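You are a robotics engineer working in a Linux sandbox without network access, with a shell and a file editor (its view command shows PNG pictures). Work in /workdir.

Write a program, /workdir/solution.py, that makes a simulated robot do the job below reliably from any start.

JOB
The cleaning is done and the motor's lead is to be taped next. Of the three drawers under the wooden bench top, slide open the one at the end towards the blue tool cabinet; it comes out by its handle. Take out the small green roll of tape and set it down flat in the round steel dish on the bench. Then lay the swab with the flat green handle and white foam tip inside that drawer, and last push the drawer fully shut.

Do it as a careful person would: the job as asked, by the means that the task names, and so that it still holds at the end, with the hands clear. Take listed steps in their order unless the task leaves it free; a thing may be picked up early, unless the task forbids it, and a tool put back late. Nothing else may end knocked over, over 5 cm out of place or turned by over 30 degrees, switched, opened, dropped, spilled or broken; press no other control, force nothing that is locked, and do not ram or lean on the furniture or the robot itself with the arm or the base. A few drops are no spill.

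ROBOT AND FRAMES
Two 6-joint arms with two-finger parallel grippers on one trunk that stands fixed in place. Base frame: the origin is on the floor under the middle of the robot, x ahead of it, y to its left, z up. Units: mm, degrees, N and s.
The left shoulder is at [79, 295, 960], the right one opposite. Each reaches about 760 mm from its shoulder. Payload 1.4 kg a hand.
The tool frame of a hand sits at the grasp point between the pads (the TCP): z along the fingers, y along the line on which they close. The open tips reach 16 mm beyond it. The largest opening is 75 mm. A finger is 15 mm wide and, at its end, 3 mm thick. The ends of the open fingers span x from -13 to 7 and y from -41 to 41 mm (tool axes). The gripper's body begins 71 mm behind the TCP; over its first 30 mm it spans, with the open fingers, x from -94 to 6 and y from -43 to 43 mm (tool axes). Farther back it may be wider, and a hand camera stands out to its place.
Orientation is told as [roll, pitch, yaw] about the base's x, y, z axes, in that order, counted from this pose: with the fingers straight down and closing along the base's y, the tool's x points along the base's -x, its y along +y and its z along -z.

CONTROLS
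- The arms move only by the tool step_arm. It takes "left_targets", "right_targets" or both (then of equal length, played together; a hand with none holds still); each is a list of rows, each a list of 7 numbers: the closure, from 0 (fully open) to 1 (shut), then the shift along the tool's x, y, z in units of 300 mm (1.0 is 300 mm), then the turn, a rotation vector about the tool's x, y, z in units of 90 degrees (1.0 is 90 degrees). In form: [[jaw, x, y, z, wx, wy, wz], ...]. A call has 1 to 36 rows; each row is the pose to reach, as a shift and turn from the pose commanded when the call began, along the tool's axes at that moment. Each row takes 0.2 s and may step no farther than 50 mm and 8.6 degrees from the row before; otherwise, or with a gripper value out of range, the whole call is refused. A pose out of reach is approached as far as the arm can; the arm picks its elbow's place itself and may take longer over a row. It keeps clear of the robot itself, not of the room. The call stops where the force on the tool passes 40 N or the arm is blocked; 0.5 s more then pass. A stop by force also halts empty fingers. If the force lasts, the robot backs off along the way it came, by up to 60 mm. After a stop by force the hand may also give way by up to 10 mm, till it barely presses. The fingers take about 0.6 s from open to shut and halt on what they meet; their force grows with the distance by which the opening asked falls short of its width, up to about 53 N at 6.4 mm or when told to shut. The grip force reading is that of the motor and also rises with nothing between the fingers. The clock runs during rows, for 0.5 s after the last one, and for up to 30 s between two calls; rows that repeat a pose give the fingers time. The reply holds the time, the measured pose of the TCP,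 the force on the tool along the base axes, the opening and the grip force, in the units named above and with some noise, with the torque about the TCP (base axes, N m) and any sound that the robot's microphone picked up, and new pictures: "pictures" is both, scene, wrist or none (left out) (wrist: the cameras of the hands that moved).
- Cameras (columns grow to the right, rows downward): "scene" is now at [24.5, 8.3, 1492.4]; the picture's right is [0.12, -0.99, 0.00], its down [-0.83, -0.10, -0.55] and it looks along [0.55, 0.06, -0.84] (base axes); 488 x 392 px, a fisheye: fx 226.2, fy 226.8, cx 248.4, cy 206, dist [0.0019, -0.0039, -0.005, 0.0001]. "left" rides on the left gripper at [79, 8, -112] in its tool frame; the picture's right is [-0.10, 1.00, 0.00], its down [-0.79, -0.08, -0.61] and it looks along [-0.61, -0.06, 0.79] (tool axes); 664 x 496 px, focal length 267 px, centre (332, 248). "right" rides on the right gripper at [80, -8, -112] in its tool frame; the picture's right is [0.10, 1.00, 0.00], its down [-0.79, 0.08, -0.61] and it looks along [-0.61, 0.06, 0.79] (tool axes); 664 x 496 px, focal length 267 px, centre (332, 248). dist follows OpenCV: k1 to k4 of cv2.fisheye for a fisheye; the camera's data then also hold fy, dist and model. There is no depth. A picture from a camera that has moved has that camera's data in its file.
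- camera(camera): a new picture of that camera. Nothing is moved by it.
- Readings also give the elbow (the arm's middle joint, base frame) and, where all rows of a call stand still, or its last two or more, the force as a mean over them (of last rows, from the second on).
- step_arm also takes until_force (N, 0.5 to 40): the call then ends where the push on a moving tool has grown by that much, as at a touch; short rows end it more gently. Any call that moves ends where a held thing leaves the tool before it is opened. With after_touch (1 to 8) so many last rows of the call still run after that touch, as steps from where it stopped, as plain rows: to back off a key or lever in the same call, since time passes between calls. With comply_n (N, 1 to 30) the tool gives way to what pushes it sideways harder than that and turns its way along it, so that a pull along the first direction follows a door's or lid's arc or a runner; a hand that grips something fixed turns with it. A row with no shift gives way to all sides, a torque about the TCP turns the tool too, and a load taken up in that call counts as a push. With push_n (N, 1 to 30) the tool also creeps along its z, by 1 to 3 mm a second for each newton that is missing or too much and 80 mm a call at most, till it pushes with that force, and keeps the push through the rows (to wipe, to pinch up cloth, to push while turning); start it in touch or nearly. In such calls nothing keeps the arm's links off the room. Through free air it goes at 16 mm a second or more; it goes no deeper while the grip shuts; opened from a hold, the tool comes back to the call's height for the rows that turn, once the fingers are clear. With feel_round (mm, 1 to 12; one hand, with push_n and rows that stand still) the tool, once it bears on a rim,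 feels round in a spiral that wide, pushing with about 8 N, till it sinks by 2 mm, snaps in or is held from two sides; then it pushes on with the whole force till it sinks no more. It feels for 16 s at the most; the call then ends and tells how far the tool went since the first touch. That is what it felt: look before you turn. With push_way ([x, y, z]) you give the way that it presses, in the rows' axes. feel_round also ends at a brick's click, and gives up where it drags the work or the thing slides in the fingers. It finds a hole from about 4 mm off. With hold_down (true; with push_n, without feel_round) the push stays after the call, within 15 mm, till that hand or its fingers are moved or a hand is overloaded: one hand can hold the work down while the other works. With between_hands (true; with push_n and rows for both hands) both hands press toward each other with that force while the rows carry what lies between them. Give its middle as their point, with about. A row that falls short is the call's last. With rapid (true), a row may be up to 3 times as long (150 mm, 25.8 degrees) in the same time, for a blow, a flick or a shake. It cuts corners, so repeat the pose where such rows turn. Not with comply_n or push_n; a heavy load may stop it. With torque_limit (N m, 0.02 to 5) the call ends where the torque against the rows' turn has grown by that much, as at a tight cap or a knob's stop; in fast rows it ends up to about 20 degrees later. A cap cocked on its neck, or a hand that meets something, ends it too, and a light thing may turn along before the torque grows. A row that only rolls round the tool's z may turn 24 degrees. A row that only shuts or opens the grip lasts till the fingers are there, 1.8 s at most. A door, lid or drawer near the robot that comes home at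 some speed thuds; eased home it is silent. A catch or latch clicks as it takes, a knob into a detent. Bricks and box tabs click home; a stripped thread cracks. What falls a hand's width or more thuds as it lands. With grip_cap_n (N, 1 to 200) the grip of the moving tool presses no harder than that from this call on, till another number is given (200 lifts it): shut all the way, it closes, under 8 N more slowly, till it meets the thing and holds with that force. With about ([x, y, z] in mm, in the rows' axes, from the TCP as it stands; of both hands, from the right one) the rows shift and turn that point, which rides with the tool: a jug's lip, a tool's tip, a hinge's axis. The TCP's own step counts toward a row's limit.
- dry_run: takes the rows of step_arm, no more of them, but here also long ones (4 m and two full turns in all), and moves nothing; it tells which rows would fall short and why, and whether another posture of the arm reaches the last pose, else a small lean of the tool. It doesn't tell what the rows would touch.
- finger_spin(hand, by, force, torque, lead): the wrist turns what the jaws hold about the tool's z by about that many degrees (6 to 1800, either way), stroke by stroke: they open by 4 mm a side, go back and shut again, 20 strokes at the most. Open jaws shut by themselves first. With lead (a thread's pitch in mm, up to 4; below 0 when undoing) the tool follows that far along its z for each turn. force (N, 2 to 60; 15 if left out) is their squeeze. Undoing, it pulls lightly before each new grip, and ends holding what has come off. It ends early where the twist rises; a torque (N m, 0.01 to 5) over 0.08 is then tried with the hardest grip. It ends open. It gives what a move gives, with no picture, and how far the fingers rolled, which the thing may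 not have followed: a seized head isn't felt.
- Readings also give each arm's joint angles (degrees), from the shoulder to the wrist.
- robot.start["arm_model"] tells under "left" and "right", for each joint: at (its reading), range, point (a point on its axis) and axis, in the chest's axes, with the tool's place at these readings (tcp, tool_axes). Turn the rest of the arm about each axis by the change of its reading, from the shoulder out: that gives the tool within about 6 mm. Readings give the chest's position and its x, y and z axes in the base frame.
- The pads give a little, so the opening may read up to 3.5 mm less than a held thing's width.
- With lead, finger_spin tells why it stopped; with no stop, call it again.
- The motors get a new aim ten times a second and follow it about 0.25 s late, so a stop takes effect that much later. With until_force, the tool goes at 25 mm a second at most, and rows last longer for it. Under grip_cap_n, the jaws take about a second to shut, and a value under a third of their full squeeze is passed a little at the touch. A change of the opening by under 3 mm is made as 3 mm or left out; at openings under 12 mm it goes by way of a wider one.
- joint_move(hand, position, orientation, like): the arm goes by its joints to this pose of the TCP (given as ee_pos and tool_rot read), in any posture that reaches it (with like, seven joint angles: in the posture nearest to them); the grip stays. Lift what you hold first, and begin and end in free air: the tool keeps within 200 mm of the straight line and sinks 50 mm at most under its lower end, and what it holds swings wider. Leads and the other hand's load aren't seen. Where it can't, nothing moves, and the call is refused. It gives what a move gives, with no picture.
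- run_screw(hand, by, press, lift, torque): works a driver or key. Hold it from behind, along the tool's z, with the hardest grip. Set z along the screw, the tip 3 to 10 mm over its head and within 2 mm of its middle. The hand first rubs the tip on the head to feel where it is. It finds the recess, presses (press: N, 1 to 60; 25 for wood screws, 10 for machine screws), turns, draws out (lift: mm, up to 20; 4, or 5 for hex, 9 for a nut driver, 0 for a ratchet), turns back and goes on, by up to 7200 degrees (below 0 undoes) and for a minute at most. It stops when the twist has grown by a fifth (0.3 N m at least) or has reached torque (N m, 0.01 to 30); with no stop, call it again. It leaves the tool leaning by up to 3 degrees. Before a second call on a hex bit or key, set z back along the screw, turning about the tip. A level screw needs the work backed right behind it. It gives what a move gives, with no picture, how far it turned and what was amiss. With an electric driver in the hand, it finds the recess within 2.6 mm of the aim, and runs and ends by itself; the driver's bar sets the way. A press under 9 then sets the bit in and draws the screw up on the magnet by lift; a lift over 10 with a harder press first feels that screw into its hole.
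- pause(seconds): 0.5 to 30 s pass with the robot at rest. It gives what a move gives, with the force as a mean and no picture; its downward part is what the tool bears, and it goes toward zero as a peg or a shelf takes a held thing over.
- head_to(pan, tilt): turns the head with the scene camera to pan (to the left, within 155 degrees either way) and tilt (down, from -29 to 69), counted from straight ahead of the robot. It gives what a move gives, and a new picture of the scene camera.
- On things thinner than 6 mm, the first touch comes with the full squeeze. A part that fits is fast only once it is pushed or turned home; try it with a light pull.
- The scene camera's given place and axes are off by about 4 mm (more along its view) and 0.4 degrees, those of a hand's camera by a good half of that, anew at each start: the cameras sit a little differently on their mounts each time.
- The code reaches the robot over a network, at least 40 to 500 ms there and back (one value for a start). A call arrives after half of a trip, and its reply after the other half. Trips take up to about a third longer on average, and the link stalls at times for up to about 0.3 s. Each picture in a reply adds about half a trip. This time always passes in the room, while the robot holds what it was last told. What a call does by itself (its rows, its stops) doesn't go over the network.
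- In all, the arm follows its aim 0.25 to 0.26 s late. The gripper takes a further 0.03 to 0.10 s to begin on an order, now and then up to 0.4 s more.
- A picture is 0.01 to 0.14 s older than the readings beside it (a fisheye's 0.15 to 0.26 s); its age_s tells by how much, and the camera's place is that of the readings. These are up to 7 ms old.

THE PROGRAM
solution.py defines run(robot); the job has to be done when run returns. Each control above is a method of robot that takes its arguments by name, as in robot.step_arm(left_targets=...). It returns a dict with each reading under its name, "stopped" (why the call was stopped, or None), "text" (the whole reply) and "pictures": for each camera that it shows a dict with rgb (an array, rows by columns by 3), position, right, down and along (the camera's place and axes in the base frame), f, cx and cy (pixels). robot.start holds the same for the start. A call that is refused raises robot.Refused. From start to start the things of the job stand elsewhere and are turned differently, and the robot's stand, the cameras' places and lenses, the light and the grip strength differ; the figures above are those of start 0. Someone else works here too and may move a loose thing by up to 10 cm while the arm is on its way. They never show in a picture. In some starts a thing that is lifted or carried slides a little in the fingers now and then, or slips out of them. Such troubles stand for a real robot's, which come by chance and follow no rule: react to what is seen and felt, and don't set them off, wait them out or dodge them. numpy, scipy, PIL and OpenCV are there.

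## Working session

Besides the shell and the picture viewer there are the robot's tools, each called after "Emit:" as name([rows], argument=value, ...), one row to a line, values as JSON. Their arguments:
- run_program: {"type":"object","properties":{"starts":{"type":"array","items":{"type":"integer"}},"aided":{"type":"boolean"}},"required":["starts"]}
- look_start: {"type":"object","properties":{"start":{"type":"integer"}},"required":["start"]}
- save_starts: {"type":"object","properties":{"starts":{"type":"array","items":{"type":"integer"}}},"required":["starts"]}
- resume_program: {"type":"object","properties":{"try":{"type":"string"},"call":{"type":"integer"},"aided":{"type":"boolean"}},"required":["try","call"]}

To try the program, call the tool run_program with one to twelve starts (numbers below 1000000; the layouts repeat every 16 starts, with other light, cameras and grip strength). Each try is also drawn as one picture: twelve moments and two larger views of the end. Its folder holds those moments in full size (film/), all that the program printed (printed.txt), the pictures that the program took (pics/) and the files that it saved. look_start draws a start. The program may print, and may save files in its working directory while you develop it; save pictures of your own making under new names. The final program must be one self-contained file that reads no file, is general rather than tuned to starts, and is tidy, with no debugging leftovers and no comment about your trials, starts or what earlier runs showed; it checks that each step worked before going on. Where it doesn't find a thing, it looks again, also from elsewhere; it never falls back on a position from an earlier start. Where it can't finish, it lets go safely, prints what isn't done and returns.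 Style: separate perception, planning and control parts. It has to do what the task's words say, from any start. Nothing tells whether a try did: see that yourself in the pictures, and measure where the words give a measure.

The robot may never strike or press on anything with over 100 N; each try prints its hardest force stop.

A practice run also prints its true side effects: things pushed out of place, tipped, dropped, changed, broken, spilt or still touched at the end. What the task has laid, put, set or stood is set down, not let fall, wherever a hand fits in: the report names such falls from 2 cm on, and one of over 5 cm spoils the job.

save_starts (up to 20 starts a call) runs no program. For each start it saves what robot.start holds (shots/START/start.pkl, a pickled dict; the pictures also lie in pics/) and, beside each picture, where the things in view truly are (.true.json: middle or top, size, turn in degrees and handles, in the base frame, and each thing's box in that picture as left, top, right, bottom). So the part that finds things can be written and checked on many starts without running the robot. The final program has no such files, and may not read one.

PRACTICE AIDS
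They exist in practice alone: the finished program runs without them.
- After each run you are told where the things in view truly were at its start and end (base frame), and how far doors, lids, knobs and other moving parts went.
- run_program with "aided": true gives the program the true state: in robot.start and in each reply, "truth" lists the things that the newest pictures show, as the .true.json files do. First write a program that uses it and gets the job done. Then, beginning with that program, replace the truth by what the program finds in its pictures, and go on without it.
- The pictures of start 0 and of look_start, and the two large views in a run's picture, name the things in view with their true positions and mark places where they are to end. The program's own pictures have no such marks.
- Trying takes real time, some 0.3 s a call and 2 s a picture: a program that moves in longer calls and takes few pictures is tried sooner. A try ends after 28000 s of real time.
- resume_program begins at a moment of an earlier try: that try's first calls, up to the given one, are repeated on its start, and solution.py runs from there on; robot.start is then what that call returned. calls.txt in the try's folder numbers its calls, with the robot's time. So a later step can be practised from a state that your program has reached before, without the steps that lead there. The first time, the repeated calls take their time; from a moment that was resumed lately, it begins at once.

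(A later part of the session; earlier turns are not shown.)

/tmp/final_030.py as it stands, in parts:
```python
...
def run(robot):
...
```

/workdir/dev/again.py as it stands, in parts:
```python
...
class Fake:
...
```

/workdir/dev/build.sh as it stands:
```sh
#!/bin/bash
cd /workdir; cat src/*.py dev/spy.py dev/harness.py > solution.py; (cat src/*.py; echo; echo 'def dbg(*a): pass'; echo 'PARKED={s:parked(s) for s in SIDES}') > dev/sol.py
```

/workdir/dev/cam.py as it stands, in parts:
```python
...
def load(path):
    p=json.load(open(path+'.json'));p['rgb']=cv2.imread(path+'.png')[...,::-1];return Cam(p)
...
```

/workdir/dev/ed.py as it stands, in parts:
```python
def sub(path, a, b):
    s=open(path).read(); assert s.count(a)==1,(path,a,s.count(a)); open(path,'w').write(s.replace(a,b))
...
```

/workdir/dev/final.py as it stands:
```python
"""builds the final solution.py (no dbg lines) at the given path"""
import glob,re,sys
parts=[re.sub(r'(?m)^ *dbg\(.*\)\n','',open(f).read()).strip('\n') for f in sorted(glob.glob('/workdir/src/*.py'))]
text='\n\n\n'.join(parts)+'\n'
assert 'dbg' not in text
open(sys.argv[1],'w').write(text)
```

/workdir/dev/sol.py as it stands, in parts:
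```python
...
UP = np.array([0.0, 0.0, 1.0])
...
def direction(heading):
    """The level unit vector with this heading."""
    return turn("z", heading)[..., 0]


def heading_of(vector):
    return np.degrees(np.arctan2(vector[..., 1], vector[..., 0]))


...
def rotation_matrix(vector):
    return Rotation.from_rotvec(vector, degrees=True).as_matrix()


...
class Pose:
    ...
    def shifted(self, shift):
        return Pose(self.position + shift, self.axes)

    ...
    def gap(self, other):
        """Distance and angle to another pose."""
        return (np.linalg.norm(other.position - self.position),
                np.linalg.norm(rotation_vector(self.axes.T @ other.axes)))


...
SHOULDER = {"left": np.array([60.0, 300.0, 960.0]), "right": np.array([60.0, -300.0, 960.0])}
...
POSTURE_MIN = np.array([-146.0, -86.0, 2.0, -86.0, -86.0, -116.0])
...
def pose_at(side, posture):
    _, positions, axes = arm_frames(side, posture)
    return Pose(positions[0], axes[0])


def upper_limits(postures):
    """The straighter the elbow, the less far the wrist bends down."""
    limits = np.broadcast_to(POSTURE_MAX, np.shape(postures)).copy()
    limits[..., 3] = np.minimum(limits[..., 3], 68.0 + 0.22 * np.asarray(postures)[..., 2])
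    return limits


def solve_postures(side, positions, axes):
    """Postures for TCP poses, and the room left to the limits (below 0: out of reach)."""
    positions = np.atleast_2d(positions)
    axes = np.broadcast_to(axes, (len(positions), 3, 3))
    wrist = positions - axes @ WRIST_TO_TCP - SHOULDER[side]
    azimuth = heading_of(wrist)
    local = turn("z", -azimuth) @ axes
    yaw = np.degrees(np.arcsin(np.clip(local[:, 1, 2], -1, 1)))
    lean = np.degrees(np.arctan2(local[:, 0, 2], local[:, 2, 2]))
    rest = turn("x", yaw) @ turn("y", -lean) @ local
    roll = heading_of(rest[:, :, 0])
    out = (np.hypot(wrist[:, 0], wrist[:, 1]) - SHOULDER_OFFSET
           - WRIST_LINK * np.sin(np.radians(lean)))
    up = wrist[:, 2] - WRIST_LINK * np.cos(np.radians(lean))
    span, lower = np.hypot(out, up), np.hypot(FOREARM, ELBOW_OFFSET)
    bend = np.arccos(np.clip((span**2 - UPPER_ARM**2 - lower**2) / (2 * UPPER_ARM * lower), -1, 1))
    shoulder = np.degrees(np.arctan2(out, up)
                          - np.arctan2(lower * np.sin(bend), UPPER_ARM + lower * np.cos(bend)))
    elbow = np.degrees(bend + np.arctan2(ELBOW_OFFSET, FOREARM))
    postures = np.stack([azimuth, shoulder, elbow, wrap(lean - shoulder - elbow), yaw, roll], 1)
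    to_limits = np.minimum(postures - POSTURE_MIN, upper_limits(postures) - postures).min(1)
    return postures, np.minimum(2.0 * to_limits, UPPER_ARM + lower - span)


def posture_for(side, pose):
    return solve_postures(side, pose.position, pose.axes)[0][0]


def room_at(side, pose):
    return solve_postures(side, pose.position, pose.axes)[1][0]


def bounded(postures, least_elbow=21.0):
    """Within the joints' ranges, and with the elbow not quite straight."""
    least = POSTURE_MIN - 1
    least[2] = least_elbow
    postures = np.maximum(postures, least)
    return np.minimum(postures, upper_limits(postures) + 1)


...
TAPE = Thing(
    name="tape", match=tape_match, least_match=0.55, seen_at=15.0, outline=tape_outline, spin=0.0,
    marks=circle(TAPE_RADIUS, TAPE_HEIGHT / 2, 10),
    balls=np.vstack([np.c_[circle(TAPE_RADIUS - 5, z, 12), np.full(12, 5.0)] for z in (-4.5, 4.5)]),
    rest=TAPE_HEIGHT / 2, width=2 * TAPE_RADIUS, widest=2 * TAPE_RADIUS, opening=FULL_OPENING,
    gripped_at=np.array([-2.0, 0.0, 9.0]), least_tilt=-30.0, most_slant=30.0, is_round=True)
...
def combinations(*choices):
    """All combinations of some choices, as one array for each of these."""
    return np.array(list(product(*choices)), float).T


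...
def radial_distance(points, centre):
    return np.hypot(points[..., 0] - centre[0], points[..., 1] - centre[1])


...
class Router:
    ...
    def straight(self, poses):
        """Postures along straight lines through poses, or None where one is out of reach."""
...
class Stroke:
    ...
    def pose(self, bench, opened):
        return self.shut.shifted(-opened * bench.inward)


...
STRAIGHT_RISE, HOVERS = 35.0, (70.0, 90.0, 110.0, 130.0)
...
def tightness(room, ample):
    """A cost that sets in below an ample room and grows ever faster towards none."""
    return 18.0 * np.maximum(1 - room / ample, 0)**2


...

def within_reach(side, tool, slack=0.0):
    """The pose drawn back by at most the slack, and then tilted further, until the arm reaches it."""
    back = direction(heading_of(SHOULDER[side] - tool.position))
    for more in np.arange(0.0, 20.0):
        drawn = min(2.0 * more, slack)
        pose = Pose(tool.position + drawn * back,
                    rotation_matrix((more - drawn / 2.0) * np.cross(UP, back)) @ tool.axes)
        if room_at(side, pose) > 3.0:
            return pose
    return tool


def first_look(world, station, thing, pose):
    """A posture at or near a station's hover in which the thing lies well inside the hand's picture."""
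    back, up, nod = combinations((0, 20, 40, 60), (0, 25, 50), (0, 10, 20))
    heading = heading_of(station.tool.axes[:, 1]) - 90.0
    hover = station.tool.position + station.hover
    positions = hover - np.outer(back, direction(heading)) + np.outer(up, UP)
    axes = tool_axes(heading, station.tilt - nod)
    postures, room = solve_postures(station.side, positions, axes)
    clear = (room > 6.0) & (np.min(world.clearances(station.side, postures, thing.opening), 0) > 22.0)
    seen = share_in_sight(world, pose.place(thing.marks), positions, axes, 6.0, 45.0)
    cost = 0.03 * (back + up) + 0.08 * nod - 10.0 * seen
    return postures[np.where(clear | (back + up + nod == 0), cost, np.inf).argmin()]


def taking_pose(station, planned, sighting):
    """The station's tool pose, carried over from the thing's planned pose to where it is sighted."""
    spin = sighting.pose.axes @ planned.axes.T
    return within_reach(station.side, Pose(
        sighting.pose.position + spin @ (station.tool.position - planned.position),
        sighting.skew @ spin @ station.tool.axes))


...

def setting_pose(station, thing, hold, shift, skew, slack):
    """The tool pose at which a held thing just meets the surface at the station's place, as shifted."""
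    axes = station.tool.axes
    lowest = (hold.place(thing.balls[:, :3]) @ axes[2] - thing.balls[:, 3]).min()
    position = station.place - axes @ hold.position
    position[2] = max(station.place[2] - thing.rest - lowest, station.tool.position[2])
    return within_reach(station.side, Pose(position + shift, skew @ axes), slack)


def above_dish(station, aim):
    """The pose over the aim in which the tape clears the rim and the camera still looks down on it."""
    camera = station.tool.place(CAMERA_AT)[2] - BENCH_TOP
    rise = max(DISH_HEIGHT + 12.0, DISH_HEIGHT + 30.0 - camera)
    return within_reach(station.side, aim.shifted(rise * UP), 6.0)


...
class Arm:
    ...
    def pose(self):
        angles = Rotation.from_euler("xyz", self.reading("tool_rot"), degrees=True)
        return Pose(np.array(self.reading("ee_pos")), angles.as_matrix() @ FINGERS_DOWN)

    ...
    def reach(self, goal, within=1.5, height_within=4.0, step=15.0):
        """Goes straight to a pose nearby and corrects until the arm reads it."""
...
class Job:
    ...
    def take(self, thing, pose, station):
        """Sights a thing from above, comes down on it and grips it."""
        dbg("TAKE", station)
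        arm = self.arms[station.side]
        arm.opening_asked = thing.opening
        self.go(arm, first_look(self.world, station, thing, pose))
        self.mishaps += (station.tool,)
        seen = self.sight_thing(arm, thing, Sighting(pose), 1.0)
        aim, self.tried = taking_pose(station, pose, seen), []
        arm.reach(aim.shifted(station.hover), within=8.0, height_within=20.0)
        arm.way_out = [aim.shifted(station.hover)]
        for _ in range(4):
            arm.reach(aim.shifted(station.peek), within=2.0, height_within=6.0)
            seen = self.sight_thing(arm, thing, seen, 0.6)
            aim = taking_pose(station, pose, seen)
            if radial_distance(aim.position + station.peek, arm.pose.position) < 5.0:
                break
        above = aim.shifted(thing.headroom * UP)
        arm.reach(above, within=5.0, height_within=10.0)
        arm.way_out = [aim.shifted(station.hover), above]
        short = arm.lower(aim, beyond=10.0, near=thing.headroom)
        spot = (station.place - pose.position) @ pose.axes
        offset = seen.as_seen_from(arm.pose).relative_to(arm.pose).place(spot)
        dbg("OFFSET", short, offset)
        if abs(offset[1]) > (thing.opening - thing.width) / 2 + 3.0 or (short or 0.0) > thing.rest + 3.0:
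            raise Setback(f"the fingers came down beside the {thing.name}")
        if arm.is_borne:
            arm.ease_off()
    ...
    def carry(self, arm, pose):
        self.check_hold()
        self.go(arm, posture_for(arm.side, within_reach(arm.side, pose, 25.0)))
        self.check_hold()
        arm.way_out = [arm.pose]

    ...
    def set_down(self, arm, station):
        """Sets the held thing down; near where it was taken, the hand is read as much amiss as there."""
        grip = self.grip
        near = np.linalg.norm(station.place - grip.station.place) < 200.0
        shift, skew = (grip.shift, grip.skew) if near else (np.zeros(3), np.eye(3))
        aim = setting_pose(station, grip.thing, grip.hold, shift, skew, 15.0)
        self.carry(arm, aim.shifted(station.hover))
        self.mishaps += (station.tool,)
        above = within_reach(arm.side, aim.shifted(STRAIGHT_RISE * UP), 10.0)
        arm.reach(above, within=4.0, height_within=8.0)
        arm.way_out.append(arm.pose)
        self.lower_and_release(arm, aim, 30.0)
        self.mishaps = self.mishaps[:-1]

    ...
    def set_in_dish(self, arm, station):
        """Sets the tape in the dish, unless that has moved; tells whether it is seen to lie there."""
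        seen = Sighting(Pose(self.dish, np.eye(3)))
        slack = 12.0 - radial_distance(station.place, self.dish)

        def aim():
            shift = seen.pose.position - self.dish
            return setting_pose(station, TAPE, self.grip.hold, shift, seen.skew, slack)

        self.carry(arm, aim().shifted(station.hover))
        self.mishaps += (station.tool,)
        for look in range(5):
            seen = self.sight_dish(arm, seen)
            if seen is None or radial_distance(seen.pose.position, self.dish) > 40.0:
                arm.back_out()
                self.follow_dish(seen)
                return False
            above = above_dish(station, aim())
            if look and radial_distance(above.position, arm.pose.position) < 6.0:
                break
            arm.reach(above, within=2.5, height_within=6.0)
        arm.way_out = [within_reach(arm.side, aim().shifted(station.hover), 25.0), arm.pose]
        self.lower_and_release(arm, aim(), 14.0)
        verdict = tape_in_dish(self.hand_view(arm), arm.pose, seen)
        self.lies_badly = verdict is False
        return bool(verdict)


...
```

```bash
cd /workdir/dev; cat > t41.py <<'E'
"""collects the arguments of within_reach by replaying logs"""
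import sys,pickle,glob,inspect,multiprocessing as mp
runs=sorted(sum([glob.glob(f'/workdir/runs/{a}_*') for a in sys.argv[1:]],[]))
sys.argv[1:]=['/tmp/final_030.py']
from again import *
def one(d):
    rec=[];old=M.within_reach
    def spy(side,tool,slack=0.0):
        fr=inspect.currentframe().f_back;st=fr.f_locals.get('station')
        out=old(side,tool,slack)
        rec.append((d.split('/')[-1],f.i,fr.f_code.co_name,side,tool.position,tool.axes,slack,st and (st.tilt,st.peek,st.hover,st.place,st.is_goal),out.position,out.axes));return out
    M.within_reach=spy
    f=Fake(pickle.load(open(d+'/log.pkl','rb')))
    try: M.run(f)
    except Diverged as e: print(d,e)
    M.within_reach=old
    return rec
if __name__=='__main__': pickle.dump(sum(mp.Pool(2).map(one,runs,1),[]),open('/tmp/wr.pkl','wb'))
E
time OMP_NUM_THREADS=1 timeout 560 python3 t41.py 027 031 | grep -v Done
```

```text
real	9m20.024s
user	0m0.904s
sys	0m0.256s
```

```bash
cd /workdir/dev; pkill -f t41.py; export OMP_NUM_THREADS=1 OPENBLAS_NUM_THREADS=1; time python3 t41.py 027 031 > /tmp/t41.txt 2>&1; grep -v Done /tmp/t41.txt
```

```text
Still running in the background as job /tmp/bash_jobs.1000/649002b8f8f3 (pid 13342).
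```

```bash
cd /workdir/dev; cat /tmp/t41.txt | sort | uniq -c; cat > t42.py <<'E'
from sol import *
import pickle
R=pickle.load(open('/tmp/wr.pkl','rb'))
def new(side,tool,slack,ample,rise=0.0):
    back = direction(heading_of(SHOULDER[side] - tool.position))
    drawn, tilted = combinations(np.linspace(0, slack, 7), range(20))
    positions = tool.position + np.outer(drawn, back)
    axes = rotation_matrix(np.outer(tilted, np.cross(UP, back))) @ tool.axes
    room = np.minimum(*(solve_postures(side, positions + shift, axes)[1] for shift in (0.0, rise)))
    b = (tightness(room, ample) + 0.5 * drawn + 1.2 * tilted).argmin()
    return drawn[b],tilted[b],room[b],posture_for(side,Pose(positions[b],axes[b]))[2]
last=None
for run,n,fn,side,p,ax,slack,st,op,oa in R:
    tool=Pose(p,ax);o=Pose(op,oa);d,a=tool.gap(o)
    rise=st[1] if fn=='taking_pose' else 0.0
    N=new(side,tool,slack,12.0,rise);M=new(side,tool,slack,5.0,rise)
    if N[0]+N[1]>0 and (run,fn,st and st[0])!=last:
        print(f'{run[4:]:9s}#{n:<3d} {fn[:8]:8s} {side[0]} t{st[0] if st else 0:3.0f} z{p[2]:.0f} room {room_at(side,tool):5.1f}/{room_at(side,tool.shifted(rise)):5.1f} old d{d:.0f} t{a:.0f} | 12: d{N[0]:.0f} t{N[1]:.0f} r{N[2]:.0f} e{N[3]:.0f} | 5: d{M[0]:.0f} t{M[1]:.0f} r{M[2]:.0f}', f'hov {room_at(side,tool.shifted(st[2])):.0f}' if fn=='taking_pose' else '')
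        last=(run,fn,st and st[0])
E
python3 t42.py
```

```text
     11 Done: the tape is in the dish, and the swab is in the shut drawer.
start143 #43  carry    r t  0 z890 room   2.4/  2.4 old d2 t0 | 12: d0 t2 r10 e67 | 5: d0 t1 r6 
start143 #86  setting_ r t 55 z821 room   7.1/  7.1 old d0 t0 | 12: d0 t1 r10 e37 | 5: d0 t0 r7 
start143 #89  above_di r t 55 z869 room   6.7/  6.7 old d0 t0 | 12: d0 t1 r10 e36 | 5: d0 t0 r7 
start18  #49  setting_ r t 40 z823 room  -6.1/ -6.1 old d10 t0 | 12: d0 t4 r10 e36 | 5: d0 t3 r6 
start18  #49  above_di r t 40 z862 room  -3.6/ -3.6 old d6 t1 | 12: d0 t4 r13 e39 | 5: d0 t2 r5 
start18  #52  setting_ r t 40 z823 room  -4.4/ -4.4 old d8 t0 | 12: d0 t4 r11 e38 | 5: d2 t2 r6 
start18  #52  above_di r t 40 z862 room  -4.0/ -4.0 old d6 t1 | 12: d0 t4 r12 e39 | 5: d0 t2 r4 
start18  #52  setting_ r t 40 z823 room  -4.4/ -4.4 old d8 t0 | 12: d0 t4 r11 e38 | 5: d2 t2 r6 
start18  #52  set_in_d r t 40 z893 room   3.1/  3.1 old d0 t0 | 12: d0 t2 r11 e38 | 5: d0 t1 r7 
start18  #52  setting_ r t 40 z823 room  -4.4/ -4.4 old d8 t0 | 12: d0 t4 r11 e38 | 5: d2 t2 r6 
start209 #43  setting_ l t 45 z822 room   7.5/  7.5 old d0 t0 | 12: d0 t1 r11 e38 | 5: d0 t0 r8 
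start209 #46  above_di l t 45 z883 room   4.8/  4.8 old d0 t0 | 12: d0 t2 r12 e39 | 5: d0 t0 r5 
start215 #51  taking_p r t 30 z679 room  -1.4/  0.2 old d0 t2 | 12: d0 t3 r11 e37 | 5: d0 t2 r7 hov -2
start215 #68  setting_ r t  5 z692 room   3.9/  3.9 old d0 t0 | 12: d0 t2 r12 e39 | 5: d0 t0 r4 
start215 #68  carry    r t  0 z782 room -17.8/-17.8 old d8 t0 | 12: d0 t3 r13 e39 | 5: d0 t2 r9 
start215 #69  set_down r t  5 z727 room   4.4/  4.4 old d0 t0 | 12: d2 t1 r10 e37 | 5: d0 t0 r4 
start215 #89  taking_p l t 40 z687 room   8.5/ 11.2 old d0 t0 | 12: d0 t1 r12 e39 | 5: d0 t0 r9 hov 9
start215 #137 taking_p l t 20 z818 room  11.2/  4.7 old d0 t0 | 12: d0 t1 r9 e42 | 5: d0 t0 r5 hov -29
start216 #43  carry    r t  0 z891 room   1.0/  1.0 old d2 t0 | 12: d0 t2 r13 e50 | 5: d0 t1 r7 
start216 #78  setting_ r t 60 z833 room   3.5/  3.5 old d0 t0 | 12: d1 t2 r10 e36 | 5: d1 t0 r5 
start220 #46  carry    r t  0 z895 room   7.2/  7.2 old d0 t0 | 12: d0 t1 r11 e38 | 5: d0 t0 r7 
start220 #49  setting_ r t 35 z829 room   4.1/  4.1 old d0 t0 | 12: d0 t2 r12 e39 | 5: d0 t0 r4 
start220 #49  above_di r t 35 z868 room  -4.0/ -4.0 old d6 t1 | 12: d0 t4 r12 e39 | 5: d0 t2 r4 
start220 #53  setting_ r t 35 z829 room   6.3/  6.3 old d0 t0 | 12: d0 t1 r10 e37 | 5: d0 t0 r6 
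start220 #53  above_di r t 35 z868 room  -1.8/ -1.8 old d6 t0 | 12: d0 t3 r11 e37 | 5: d0 t2 r6 
start220 #53  setting_ r t 35 z829 room   6.3/  6.3 old d0 t0 | 12: d0 t1 r10 e37 | 5: d0 t0 r6 
start220 #53  set_in_d r t 35 z899 room   3.2/  3.2 old d0 t0 | 12: d0 t2 r12 e38 | 5: d0 t1 r7 
start220 #53  setting_ r t 35 z829 room   6.3/  6.3 old d0 t0 | 12: d0 t1 r10 e37 | 5: d0 t0 r6 
start3   #72  taking_p l t 30 z702 room   3.3/  4.2 old d0 t0 | 12: d0 t2 r11 e37 | 5: d0 t1 r7 hov 3
start239 #80  setting_ r t 55 z821 room   9.4/  9.4 old d0 t0 | 12: d1 t0 r10 e36 | 5: d0 t0 r9 
start239 #83  above_di r t 55 z870 room   8.1/  8.1 old d0 t0 | 12: d0 t1 r11 e38 | 5: d0 t0 r8 
start241 #87  taking_p l t 25 z831 room   5.0/-11.7 old d0 t0 | 12: d0 t3 r11 e44 | 5: d0 t2 r7 hov -22
start241 #98  taking_p l t-20 z834 room   9.5/ -4.6 old d0 t0 | 12: d0 t2 r12 e43 | 5: d0 t1 r5 hov -37
start242 #46  setting_ r t 40 z836 room  -6.7/ -6.7 old d10 t0 | 12: d0 t4 r9 e36 | 5: d0 t3 r5 
start242 #46  above_di r t 40 z875 room  -5.3/ -5.3 old d6 t1 | 12: d0 t4 r11 e38 | 5: d2 t2 r5 
start242 #49  setting_ r t 40 z843 room  -7.3/ -7.3 old d12 t0 | 12: d0 t5 r13 e39 | 5: d0 t3 r5 
start242 #49  above_di r t 40 z882 room  -4.5/ -4.5 old d6 t1 | 12: d0 t4 r12 e39 | 5: d1 t2 r5 
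start242 #49  setting_ r t 40 z843 room  -7.3/ -7.3 old d12 t0 | 12: d0 t5 r13 e39 | 5: d0 t3 r5 
start242 #49  set_in_d r t 40 z913 room   1.3/  1.3 old d2 t0 | 12: d0 t2 r10 e36 | 5: d0 t1 r5 
start242 #49  setting_ r t 40 z843 room  -7.3/ -7.3 old d12 t0 | 12: d0 t5 r13 e39 | 5: d0 t3 r5 
start244 #50  setting_ l t 55 z827 room   5.6/  5.6 old d0 t0 | 12: d1 t1 r10 e36 | 5: d0 t0 r6 
start245 #52  above_di r t 35 z865 room   4.8/  4.8 old d0 t0 | 12: d1 t1 r10 e36 | 5: d0 t0 r5 
start247 #49  taking_p r t 35 z678 room   3.8/  5.8 old d0 t0 | 12: d0 t2 r12 e38 | 5: d0 t0 r4 hov 2
start247 #121 taking_p l t 20 z818 room   4.4/-20.4 old d0 t0 | 12: d0 t3 r11 e43 | 5: d0 t2 r7 hov -30
```

```bash
cd /workdir/dev; cat ed.py; python3 - <<'E'
from ed import *
sub(B,'''    positions = np.atleast_2d(positions)
    axes = np.broadcast_to(axes, (len(positions), 3, 3))
    wrist =''','''    axes = np.reshape(axes, (-1, 3, 3))
    wrist =''')
sub(B,'''    """Within the joints' ranges, and with the elbow not quite straight."""
    least = POSTURE_MIN - 1
    least[2] = least_elbow
    postures = np.maximum(postures, least)
    return np.minimum(postures, upper_limits(postures) + 1)
''','''    """Within the joints' ranges, and with the elbow not quite straight; bending it keeps the height."""
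    bend = np.maximum(least_elbow - np.asarray(postures)[..., 2:3], 0)
    postures = postures + bend * [0.0, -0.5, 1.0, -0.5, 0.0, 0.0]
    return np.clip(postures, POSTURE_MIN - 1, upper_limits(postures) + 1)
''')
s=open(N).read()
a=s.index('def within_reach');b=s.index('def first_look')
sub(N,s[a:b],'''def within_reach(side, tool, rise=0.0):
    """The pose, tilted further if the arm would be stretched there or at a rise above it."""
    more = np.arange(0.0, 20.0, 0.5)
    across = direction(heading_of(tool.position - SHOULDER[side]) - 90.0)
    axes = rotation_matrix(np.outer(more, across)) @ tool.axes
    room = np.minimum(*(solve_postures(side, tool.position + shift, axes)[1] for shift in (0.0, rise)))
    return Pose(tool.position, axes[(tightness(room, 10.0) + 1.2 * more).argmin()])


''')
sub(N,'''    return within_reach(station.side, Pose(
        sighting.pose.position + spin @ (station.tool.position - planned.position),
        sighting.skew @ spin @ station.tool.axes))
''','''    tool = Pose(sighting.pose.position + spin @ (station.tool.position - planned.position),
                sighting.skew @ spin @ station.tool.axes)
    return within_reach(station.side, tool, station.peek)
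''')
sub(N,'def setting_pose(station, thing, hold, shift, skew, slack):','def setting_pose(station, thing, hold, shift, skew):')
sub(N,'Pose(position + shift, skew @ axes), slack)','Pose(position + shift, skew @ axes), STRAIGHT_RISE * UP)')
sub(N,'aim.shifted(rise * UP), 6.0)','aim.shifted(rise * UP))')
sub(N,'def taking_pose(','''def hovering(station, aim):
    return within_reach(station.side, aim.shifted(station.hover))


def taking_pose(''')
sub(J,'''        arm.reach(aim.shifted(station.hover), within=8.0, height_within=20.0)
        arm.way_out = [aim.shifted(station.hover)]
''','''        arm.reach(hovering(station, aim), within=8.0, height_within=20.0)
        arm.way_out = [hovering(station, aim)]
''')
sub(J,'arm.way_out = [aim.shifted(station.hover), above]','arm.way_out = [hovering(station, aim), above]')
sub(J,'posture_for(arm.side, within_reach(arm.side, pose, 25.0)))','posture_for(arm.side, pose))')
sub(J,'''shift, skew, 15.0)
        self.carry(arm, aim.shifted(station.hover))
''','''shift, skew)
        self.carry(arm, hovering(station, aim))
''')
sub(J,'''        above = within_reach(arm.side, aim.shifted(STRAIGHT_RISE * UP), 10.0)
        arm.reach(above, within=4.0, height_within=8.0)
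''','''        arm.reach(aim.shifted(STRAIGHT_RISE * UP), within=4.0, height_within=8.0)
''')
sub(J,'''        slack = 12.0 - radial_distance(station.place, self.dish)

        def aim():
            shift = seen.pose.position - self.dish
            return setting_pose(station, TAPE, self.grip.hold, shift, seen.skew, slack)

        self.carry(arm, aim().shifted(station.hover))
''','''
        def aim():
            return setting_pose(station, TAPE, self.grip.hold, seen.pose.position - self.dish, seen.skew)

        self.carry(arm, hovering(station, aim()))
''')
sub(J,'[within_reach(arm.side, aim().shifted(station.hover), 25.0), arm.pose]','[hovering(station, aim()), arm.pose]')
E
./build.sh; grep -n "within_reach\|bounded(" ../src/*.py | cut -c1-150; python3 final.py /tmp/f.py; python3 lint.py /tmp/f.py
python3 - <<'E'
from sol import *
import pickle
np.set_printoptions(precision=1,suppress=True)
R=pickle.load(open('/tmp/wr.pkl','rb'));seen=set()
for run,n,fn,side,p,ax,slack,st,op,oa in R:
    if fn not in('taking_pose','setting_pose'): continue
    tool=Pose(p,ax);o=within_reach(side,tool,st[1] if fn=='taking_pose' else 35*UP);a=tool.gap(o)[1]
    if a>0.1 and (run,fn,st[0]) not in seen:
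        seen.add((run,fn,st[0]));print(run,n,fn[:4],st[0],f'+{a:.1f} room {room_at(side,tool):.1f} -> {room_at(side,o):.1f}',end=' ; ')
q=np.array([-46.7,78.3,14.8,76.6,25,-52]);print('\n',pose_at('left',q).position,pose_at('left',bounded(q)).position,pose_at('left',bounded(q,32.)).position, bounded([q,q]).shape)
E
```

```text
def sub(path, a, b):
    s=open(path).read(); assert s.count(a)==1,(path,a,s.count(a)); open(path,'w').write(s.replace(a,b))
B,P,N,C,J=['/workdir/src/'+n for n in ('10_base.py','20_perception.py','30_plan.py','50_control.py','60_job.py')]
../src/10_base.py:251:def bounded(postures, least_elbow=21.0):
../src/30_plan.py:194:            stops = [bounded(posture_for(self.side, pose), 32.0) for pose in raised]
../src/30_plan.py:195:            corners = bounded([start, *stops, goal])
../src/30_plan.py:230:            step = bounded(np.clip(step, low, high))
../src/30_plan.py:602:def within_reach(side, tool, rise=0.0):
../src/30_plan.py:626:    return within_reach(station.side, aim.shifted(station.hover))
../src/30_plan.py:634:    return within_reach(station.side, tool, station.peek)
../src/30_plan.py:649:    return within_reach(station.side, Pose(position + shift, skew @ axes), STRAIGHT_RISE * UP)
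../src/30_plan.py:656:    return within_reach(station.side, aim.shifted(rise * UP))
../src/50_control.py:103:            return np.abs(posture - bounded(posture)).max() < 1.0
../src/50_control.py:111:        path = np.vstack([posture_for(self.side, self.command), bounded(path[1:] + LEAD_AGAINST_SAG)])
../src/50_control.py:141:        return pose_at(self.side, bounded(np.where(np.abs(aim - now) > 0.08, aim + push, commanded)))
unused run
undefined []
blank runs 0 trailing 0
027_start143 86 sett 55.0 +1.5 room 7.1 -> 11.9 ; 027_start18 46 sett 40.0 +0.5 room 14.0 -> 16.0 ; 027_start209 43 sett 45.0 +2.0 room 7.5 -> 15.0 ; 027_start215 51 taki 30.0 +2.5 room -1.4 -> 8.8 ; 027_start215 68 sett 5.0 +1.0 room 3.9 -> 8.2 ; 027_start215 94 taki 40.0 +1.5 room 4.0 -> 9.3 ; 027_start215 137 taki 20.0 +1.0 room 11.2 -> 15.4 ; 027_start216 78 sett 60.0 +3.0 room 3.5 -> 12.0 ; 027_start220 46 sett 35.0 +1.5 room 10.5 -> 16.6 ; 027_start222 44 sett 45.0 +1.0 room 10.6 -> 14.4 ; 027_start3 72 taki 30.0 +1.5 room 3.3 -> 9.0 ; 027_start3 154 sett 35.0 +0.5 room 14.9 -> 16.9 ; 031_start239 80 sett 55.0 +1.0 room 9.4 -> 12.6 ; 031_start241 87 taki 25.0 +2.5 room 5.0 -> 15.5 ; 031_start241 98 taki -20.0 +1.5 room 9.5 -> 14.9 ; 031_start242 46 sett 40.0 +5.5 room -6.7 -> 15.2 ; 031_start244 50 sett 55.0 +2.0 room 5.6 -> 12.0 ; 031_start245 52 sett 35.0 +1.0 room 13.0 -> 17.1 ; 031_start247 49 taki 35.0 +1.5 room 3.8 -> 9.8 ; 031_start247 121 taki 20.0 +2.5 room 4.4 -> 14.9 ; 
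 [460.4 -68.2 819.8] [459.6 -67.4 820.3] [455.8 -63.3 820.3] (2, 6)
```

```bash
cd /workdir/dev; python3 - <<'E'
from ed import *
sub(N,'Pose(position + shift, skew @ axes), STRAIGHT_RISE * UP)','Pose(position + shift, skew @ axes))')
sub(J,'''        arm.reach(aim.shifted(STRAIGHT_RISE * UP), within=4.0, height_within=8.0)
''','''        arm.reach(within_reach(arm.side, aim.shifted(STRAIGHT_RISE * UP)), within=4.0, height_within=8.0)
''')
E
./build.sh; python3 final.py /tmp/f.py; python3 lint.py /tmp/f.py; awk 'length>105' /tmp/f.py
```

```text
unused run
undefined []
blank runs 0 trailing 0
```

Emit:
run_program(starts=[241,209,215,247,242,216,138,119,244,239,3,233], aided=true)

```text
start 241: the program ran to its end; ended at 343 s after 131 calls; force stops 0; side effects: none; picture: runs/032_start241/film.png
truly, at the start (base frame, mm): right bench drawer middle [607.0, 99.0, 691.0], slid to 0.0 (shut 0.0, open 330.0); steel parts dish middle [709.0, 69.0, 813.0], turned -128.0 degrees; foam swab middle [416.0, -4.0, 806.0], turned -179.0 degrees; felt oiler middle [543.0, -133.0, 807.0], turned -132.0 degrees; new belt clip middle [675.0, -273.0, 810.0], turned -135.0 degrees
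truly, at the end (base frame, mm): right bench drawer middle [607.0, 99.0, 691.0], slid to -0.0 (shut 0.0, open 330.0); insulating tape middle [713.0, 68.0, 813.0], turned -30.0 degrees; steel parts dish middle [709.0, 69.0, 813.0], turned -128.0 degrees
truly, parts that move: right bench drawer slides from 0 (shut) to 330 (open) mm: 0 at the start, 0 to 296.4 on the way, -0 at the end; middle bench drawer slides from 0 (shut) to 330 (open) mm: 0 at the start, 0 to 0 on the way, 0 at the end
Done: the tape is in the dish, and the swab is in the shut drawer.

start 209: the program ran to its end; ended at 335 s after 126 calls; force stops 0; side effects: none; picture: runs/032_start209/film.png
truly, at the start (base frame, mm): right bench drawer middle [607.0, 99.0, 691.0], slid to 0.0 (shut 0.0, open 330.0); steel parts dish middle [709.0, 69.0, 813.0], turned -128.0 degrees; foam swab middle [416.0, -4.0, 806.0], turned -179.0 degrees; felt oiler middle [543.0, -133.0, 807.0], turned -132.0 degrees; new belt clip middle [675.0, -273.0, 810.0], turned -135.0 degrees
truly, at the end (base frame, mm): right bench drawer middle [607.0, 99.0, 691.0], slid to -0.0 (shut 0.0, open 330.0); insulating tape middle [711.0, 68.0, 813.0], turned -50.0 degrees; steel parts dish middle [709.0, 69.0, 813.0], turned -128.0 degrees
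truly, parts that move: right bench drawer slides from 0 (shut) to 330 (open) mm: 0 at the start, 0 to 299.2 on the way, -0 at the end; middle bench drawer slides from 0 (shut) to 330 (open) mm: 0 at the start, 0 to 0 on the way, 0 at the end
Done: the tape is in the dish, and the swab is in the shut drawer.

start 215: the program ran to its end; ended at 519 s after 183 calls; force stops 0; side effects: none; picture: runs/032_start215/film.png
truly, at the start (base frame, mm): right bench drawer middle [821.0, 183.0, 691.0], slid to 0.0 (shut 0.0, open 330.0); steel parts dish middle [693.0, 356.0, 813.0], turned 142.0 degrees; foam swab middle [574.0, 417.0, 806.0], turned -123.0 degrees; middle bench drawer middle [523.0, 481.0, 691.0], slid to 0.0 (shut 0.0, open 330.0)
truly, at the end (base frame, mm): right bench drawer middle [821.0, 183.0, 691.0], slid to -0.0 (shut 0.0, open 330.0); insulating tape middle [696.0, 358.0, 813.0], turned 18.0 degrees; steel parts dish middle [693.0, 356.0, 813.0], turned 142.0 degrees
truly, parts that move: right bench drawer slides from 0 (shut) to 330 (open) mm: 0 at the start, 0 to 330 on the way, -0 at the end; middle bench drawer slides from 0 (shut) to 330 (open) mm: 0 at the start, 0 to 0 on the way, 0 at the end; motor pulley turns from 0 (shut) to 360 (open) degrees: -0 at the start, -0 to -0 on the way, -0 at the end; left bench drawer slides from 0 (shut) to 330 (open) mm: 0 at the start, 0 to 0 on the way, 0 at the end; tester power switch turns from -12 (shut) to 12 (open) degrees: -12 at the start, -12 to -12 on the way, -12 at the end; volts dial turns from 0 (shut) to 240 (open) degrees: 0 at the start, 0 to 0 on the way, 0 at the end
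Done: the tape is in the dish, and the swab is in the shut drawer.

start 247: the program ran to its end; ended at 578 s after 192 calls; force stops 0; side effects: none; picture: runs/032_start247/film.png
truly, at the start (base frame, mm): right bench drawer middle [821.0, 183.0, 691.0], slid to 0.0 (shut 0.0, open 330.0); steel parts dish middle [693.0, 357.0, 813.0], turned 142.0 degrees; foam swab middle [573.0, 418.0, 806.0], turned -123.0 degrees; middle bench drawer middle [523.0, 481.0, 691.0], slid to 0.0 (shut 0.0, open 330.0); left bench drawer middle [225.0, 778.0, 691.0], slid to 0.0 (shut 0.0, open 330.0); sponge middle [449.0, 803.0, 816.0]; star screwdriver middle [637.0, 544.0, 813.0], turned 45.0 degrees
truly, at the end (base frame, mm): right bench drawer middle [821.0, 183.0, 691.0], slid to -0.0 (shut 0.0, open 330.0); insulating tape middle [695.0, 358.0, 813.0], turned 98.0 degrees; steel parts dish middle [694.0, 357.0, 813.0], turned 142.0 degrees
truly, parts that move: right bench drawer slides from 0 (shut) to 330 (open) mm: 0 at the start, 0 to 330 on the way, -0 at the end; middle bench drawer slides from 0 (shut) to 330 (open) mm: 0 at the start, 0 to 0 on the way, 0 at the end; left bench drawer slides from 0 (shut) to 330 (open) mm: 0 at the start, 0 to 0 on the way, 0 at the end; motor pulley turns from 0 (shut) to 360 (open) degrees: -0 at the start, -0 to -0 on the way, -0 at the end; tester power switch turns from -12 (shut) to 12 (open) degrees: -12 at the start, -12 to -12 on the way, -12 at the end; volts dial turns from 0 (shut) to 240 (open) degrees: 0 at the start, 0 to 0 on the way, 0 at the end
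Done: the tape is in the dish, and the swab is in the shut drawer.

start 242: the program ran to its end; ended at 460 s after 171 calls; force stops 0; side effects: none; picture: runs/032_start242/film.png
truly, at the start (base frame, mm): right bench drawer middle [678.0, -114.0, 691.0], slid to 0.0 (shut 0.0, open 330.0); steel parts dish middle [660.0, -36.0, 813.0], turned -147.0 degrees; foam swab middle [565.0, -174.0, 806.0], turned 41.0 degrees
truly, at the end (base frame, mm): right bench drawer middle [678.0, -114.0, 691.0], slid to -0.0 (shut 0.0, open 330.0); insulating tape middle [659.0, -35.0, 813.0], turned 163.0 degrees; steel parts dish middle [660.0, -36.0, 813.0], turned -147.0 degrees
truly, parts that move: right bench drawer slides from 0 (shut) to 330 (open) mm: 0 at the start, 0 to 286.5 on the way, -0 at the end; middle bench drawer slides from 0 (shut) to 330 (open) mm: 0 at the start, 0 to 0 on the way, 0 at the end
setback #48: the right arm was stopped on its way
Done: the tape is in the dish, and the swab is in the shut drawer.

start 216: the program ran to its end; ended at 511 s after 159 calls; force stops 0; side effects: none; picture: runs/032_start216/film.png
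truly, at the start (base frame, mm): right bench drawer middle [678.0, -184.0, 691.0], slid to 0.0 (shut 0.0, open 330.0); steel parts dish middle [775.0, -199.0, 813.0], turned 61.0 degrees; foam swab middle [515.0, -188.0, 806.0], turned -83.0 degrees; felt oiler middle [665.0, -365.0, 807.0], turned -132.0 degrees
truly, at the end (base frame, mm): right bench drawer middle [678.0, -184.0, 691.0], slid to -0.0 (shut 0.0, open 330.0); insulating tape middle [757.0, -205.0, 813.0], turned -162.0 degrees; steel parts dish middle [771.0, -201.0, 813.0], turned 62.0 degrees
truly, parts that move: right bench drawer slides from 0 (shut) to 330 (open) mm: 0 at the start, 0 to 264.9 on the way, -0 at the end; middle bench drawer slides from 0 (shut) to 330 (open) mm: 0 at the start, 0 to 0 on the way, 0 at the end
Done: the tape is in the dish, and the swab is in the shut drawer.

start 138: the program ran to its end; ended at 403 s after 136 calls; force stops 0; side effects: none; picture: runs/032_start138/film.png
truly, at the start (base frame, mm): right bench drawer middle [750.0, 254.0, 691.0], slid to 0.0 (shut 0.0, open 330.0); steel parts dish middle [713.0, 496.0, 813.0], turned 20.0 degrees; foam swab middle [611.0, 389.0, 806.0], turned -66.0 degrees; middle bench drawer middle [452.0, 551.0, 691.0], slid to 0.0 (shut 0.0, open 330.0); star screwdriver middle [567.0, 615.0, 813.0], turned 45.0 degrees
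truly, at the end (base frame, mm): right bench drawer middle [750.0, 254.0, 691.0], slid to -0.0 (shut 0.0, open 330.0); insulating tape middle [716.0, 498.0, 813.0], turned 165.0 degrees; steel parts dish middle [714.0, 496.0, 813.0], turned 20.0 degrees
truly, parts that move: right bench drawer slides from 0 (shut) to 330 (open) mm: 0 at the start, 0 to 268.4 on the way, -0 at the end; middle bench drawer slides from 0 (shut) to 330 (open) mm: 0 at the start, 0 to 0 on the way, 0 at the end; left bench drawer slides from 0 (shut) to 330 (open) mm: 0 at the start, 0 to 0 on the way, 0 at the end
Done: the tape is in the dish, and the swab is in the shut drawer.

start 119: the program ran to its end; ended at 488 s after 192 calls; force stops 0; side effects: none; picture: runs/032_start119/film.png
truly, at the start (base frame, mm): right bench drawer middle [821.0, 183.0, 691.0], slid to 0.0 (shut 0.0, open 330.0); steel parts dish middle [693.0, 357.0, 813.0], turned 142.0 degrees; foam swab middle [573.0, 418.0, 806.0], turned -123.0 degrees; sponge middle [449.0, 803.0, 816.0]; star screwdriver middle [637.0, 544.0, 813.0], turned 45.0 degrees; middle bench drawer middle [523.0, 481.0, 691.0], slid to 0.0 (shut 0.0, open 330.0); left bench drawer middle [225.0, 778.0, 691.0], slid to 0.0 (shut 0.0, open 330.0)
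truly, at the end (base frame, mm): right bench drawer middle [821.0, 183.0, 691.0], slid to -0.0 (shut 0.0, open 330.0); insulating tape middle [697.0, 358.0, 813.0], turned 21.0 degrees; steel parts dish middle [693.0, 357.0, 813.0], turned 142.0 degrees
truly, parts that move: right bench drawer slides from 0 (shut) to 330 (open) mm: 0 at the start, 0 to 330 on the way, -0 at the end; middle bench drawer slides from 0 (shut) to 330 (open) mm: 0 at the start, 0 to 0 on the way, 0 at the end; left bench drawer slides from 0 (shut) to 330 (open) mm: 0 at the start, 0 to 0 on the way, 0 at the end; motor pulley turns from 0 (shut) to 360 (open) degrees: -0 at the start, -0 to -0 on the way, -0 at the end; tester power switch turns from -12 (shut) to 12 (open) degrees: -12 at the start, -12 to -12 on the way, -12 at the end; volts dial turns from 0 (shut) to 240 (open) degrees: 0 at the start, 0 to 0 on the way, 0 at the end
Done: the tape is in the dish, and the swab is in the shut drawer.

start 244: the program ran to its end; ended at 352 s after 132 calls; force stops 0; side effects: none; picture: runs/032_start244/film.png
truly, at the start (base frame, mm): right bench drawer middle [750.0, 254.0, 691.0], slid to 0.0 (shut 0.0, open 330.0); steel parts dish middle [744.0, 482.0, 813.0], turned -162.0 degrees; foam swab middle [708.0, 209.0, 806.0], turned 34.0 degrees; star screwdriver middle [566.0, 615.0, 813.0], turned 45.0 degrees; middle bench drawer middle [452.0, 551.0, 691.0], slid to 0.0 (shut 0.0, open 330.0); motor lead plug middle [512.0, 760.0, 806.0], turned 135.0 degrees
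truly, at the end (base frame, mm): right bench drawer middle [750.0, 254.0, 691.0], slid to -0.0 (shut 0.0, open 330.0); insulating tape middle [736.0, 481.0, 813.0], turned -26.0 degrees; steel parts dish middle [743.0, 482.0, 813.0], turned -162.0 degrees
truly, parts that move: right bench drawer slides from 0 (shut) to 330 (open) mm: 0 at the start, 0 to 292.6 on the way, -0 at the end; middle bench drawer slides from 0 (shut) to 330 (open) mm: 0 at the start, 0 to 0 on the way, 0 at the end; motor pulley turns from 0 (shut) to 360 (open) degrees: -0 at the start, -0 to -0 on the way, -0 at the end; left bench drawer slides from 0 (shut) to 330 (open) mm: 0 at the start, 0 to 0 on the way, 0 at the end
Done: the tape is in the dish, and the swab is in the shut drawer.

start 239: the program ran to its end; ended at 527 s after 181 calls; force stops 0; side effects: none; picture: runs/032_start239/film.png
truly, at the start (base frame, mm): right bench drawer middle [607.0, -113.0, 691.0], slid to 0.0 (shut 0.0, open 330.0); steel parts dish middle [758.0, -107.0, 813.0], turned 26.0 degrees; foam swab middle [548.0, -90.0, 806.0], turned -120.0 degrees; felt oiler middle [605.0, -283.0, 807.0], turned -132.0 degrees; new belt clip middle [675.0, -485.0, 810.0], turned -135.0 degrees
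truly, at the end (base frame, mm): right bench drawer middle [607.0, -113.0, 691.0], slid to -0.0 (shut 0.0, open 330.0); insulating tape middle [742.0, -113.0, 813.0], turned -32.0 degrees; steel parts dish middle [749.0, -109.0, 813.0], turned 26.0 degrees
truly, parts that move: right bench drawer slides from 0 (shut) to 330 (open) mm: 0 at the start, 0 to 302.2 on the way, -0 at the end; middle bench drawer slides from 0 (shut) to 330 (open) mm: 0 at the start, 0 to 0 on the way, 0 at the end; motor pulley turns from 0 (shut) to 360 (open) degrees: -0 at the start, -0 to -0 on the way, -0 at the end
setback #118: the swab is not where it was
Done: the tape is in the dish, and the swab is in the shut drawer.

start 3: the program ran to its end; ended at 426 s after 168 calls; force stops 0; side effects: none; picture: runs/032_start3/film.png
truly, at the start (base frame, mm): right bench drawer middle [715.0, 147.0, 691.0], slid to 0.0 (shut 0.0, open 330.0); steel parts dish middle [651.0, 396.0, 813.0], turned -54.0 degrees; foam swab middle [430.0, 235.0, 806.0], turned 114.0 degrees; star screwdriver middle [531.0, 509.0, 813.0], turned 45.0 degrees; middle bench drawer middle [417.0, 445.0, 691.0], slid to 0.0 (shut 0.0, open 330.0); sponge middle [343.0, 767.0, 816.0]; left bench drawer middle [119.0, 743.0, 691.0], slid to 0.0 (shut 0.0, open 330.0); motor lead middle [576.0, 723.0, 803.0]
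truly, at the end (base frame, mm): right bench drawer middle [715.0, 147.0, 691.0], slid to -0.0 (shut 0.0, open 330.0); insulating tape middle [653.0, 395.0, 813.0], turned -100.0 degrees; steel parts dish middle [651.0, 396.0, 813.0], turned -54.0 degrees; foam swab middle [753.0, 125.0, 674.0], turned 90.0 degrees; left bench drawer middle [119.0, 743.0, 691.0], slid to 0.0 (shut 0.0, open 330.0)
truly, parts that move: right bench drawer slides from 0 (shut) to 330 (open) mm: 0 at the start, 0 to 307 on the way, -0 at the end; middle bench drawer slides from 0 (shut) to 330 (open) mm: 0 at the start, 0 to 0 on the way, 0 at the end; left bench drawer slides from 0 (shut) to 330 (open) mm: 0 at the start, 0 to 0 on the way, 0 at the end; volts dial turns from 0 (shut) to 240 (open) degrees: 0 at the start, 0 to 0 on the way, 0 at the end
Done: the tape is in the dish, and the swab is in the shut drawer.

start 233: the program ran to its end; ended at 540 s after 183 calls; force stops 0; side effects: none; picture: runs/032_start233/film.png
truly, at the start (base frame, mm): right bench drawer middle [821.0, 42.0, 691.0], slid to 0.0 (shut 0.0, open 330.0); foam swab middle [525.0, 237.0, 806.0], turned 153.0 degrees
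truly, at the end (base frame, mm): right bench drawer middle [821.0, 42.0, 691.0], slid to -0.0 (shut 0.0, open 330.0); insulating tape middle [734.0, 168.0, 813.0], turned -45.0 degrees; steel parts dish middle [726.0, 167.0, 813.0], turned 41.0 degrees; foam swab middle [864.0, -65.0, 674.0], turned 150.0 degrees
truly, parts that move: right bench drawer slides from 0 (shut) to 330 (open) mm: 0 at the start, 0 to 306.9 on the way, -0 at the end; middle bench drawer slides from 0 (shut) to 330 (open) mm: 0 at the start, 0 to 0 on the way, 0 at the end; left bench drawer slides from 0 (shut) to 330 (open) mm: 0 at the start, 0 to 0 on the way, 0 at the end
Done: the tape is in the dish, and the swab is in the shut drawer.
```

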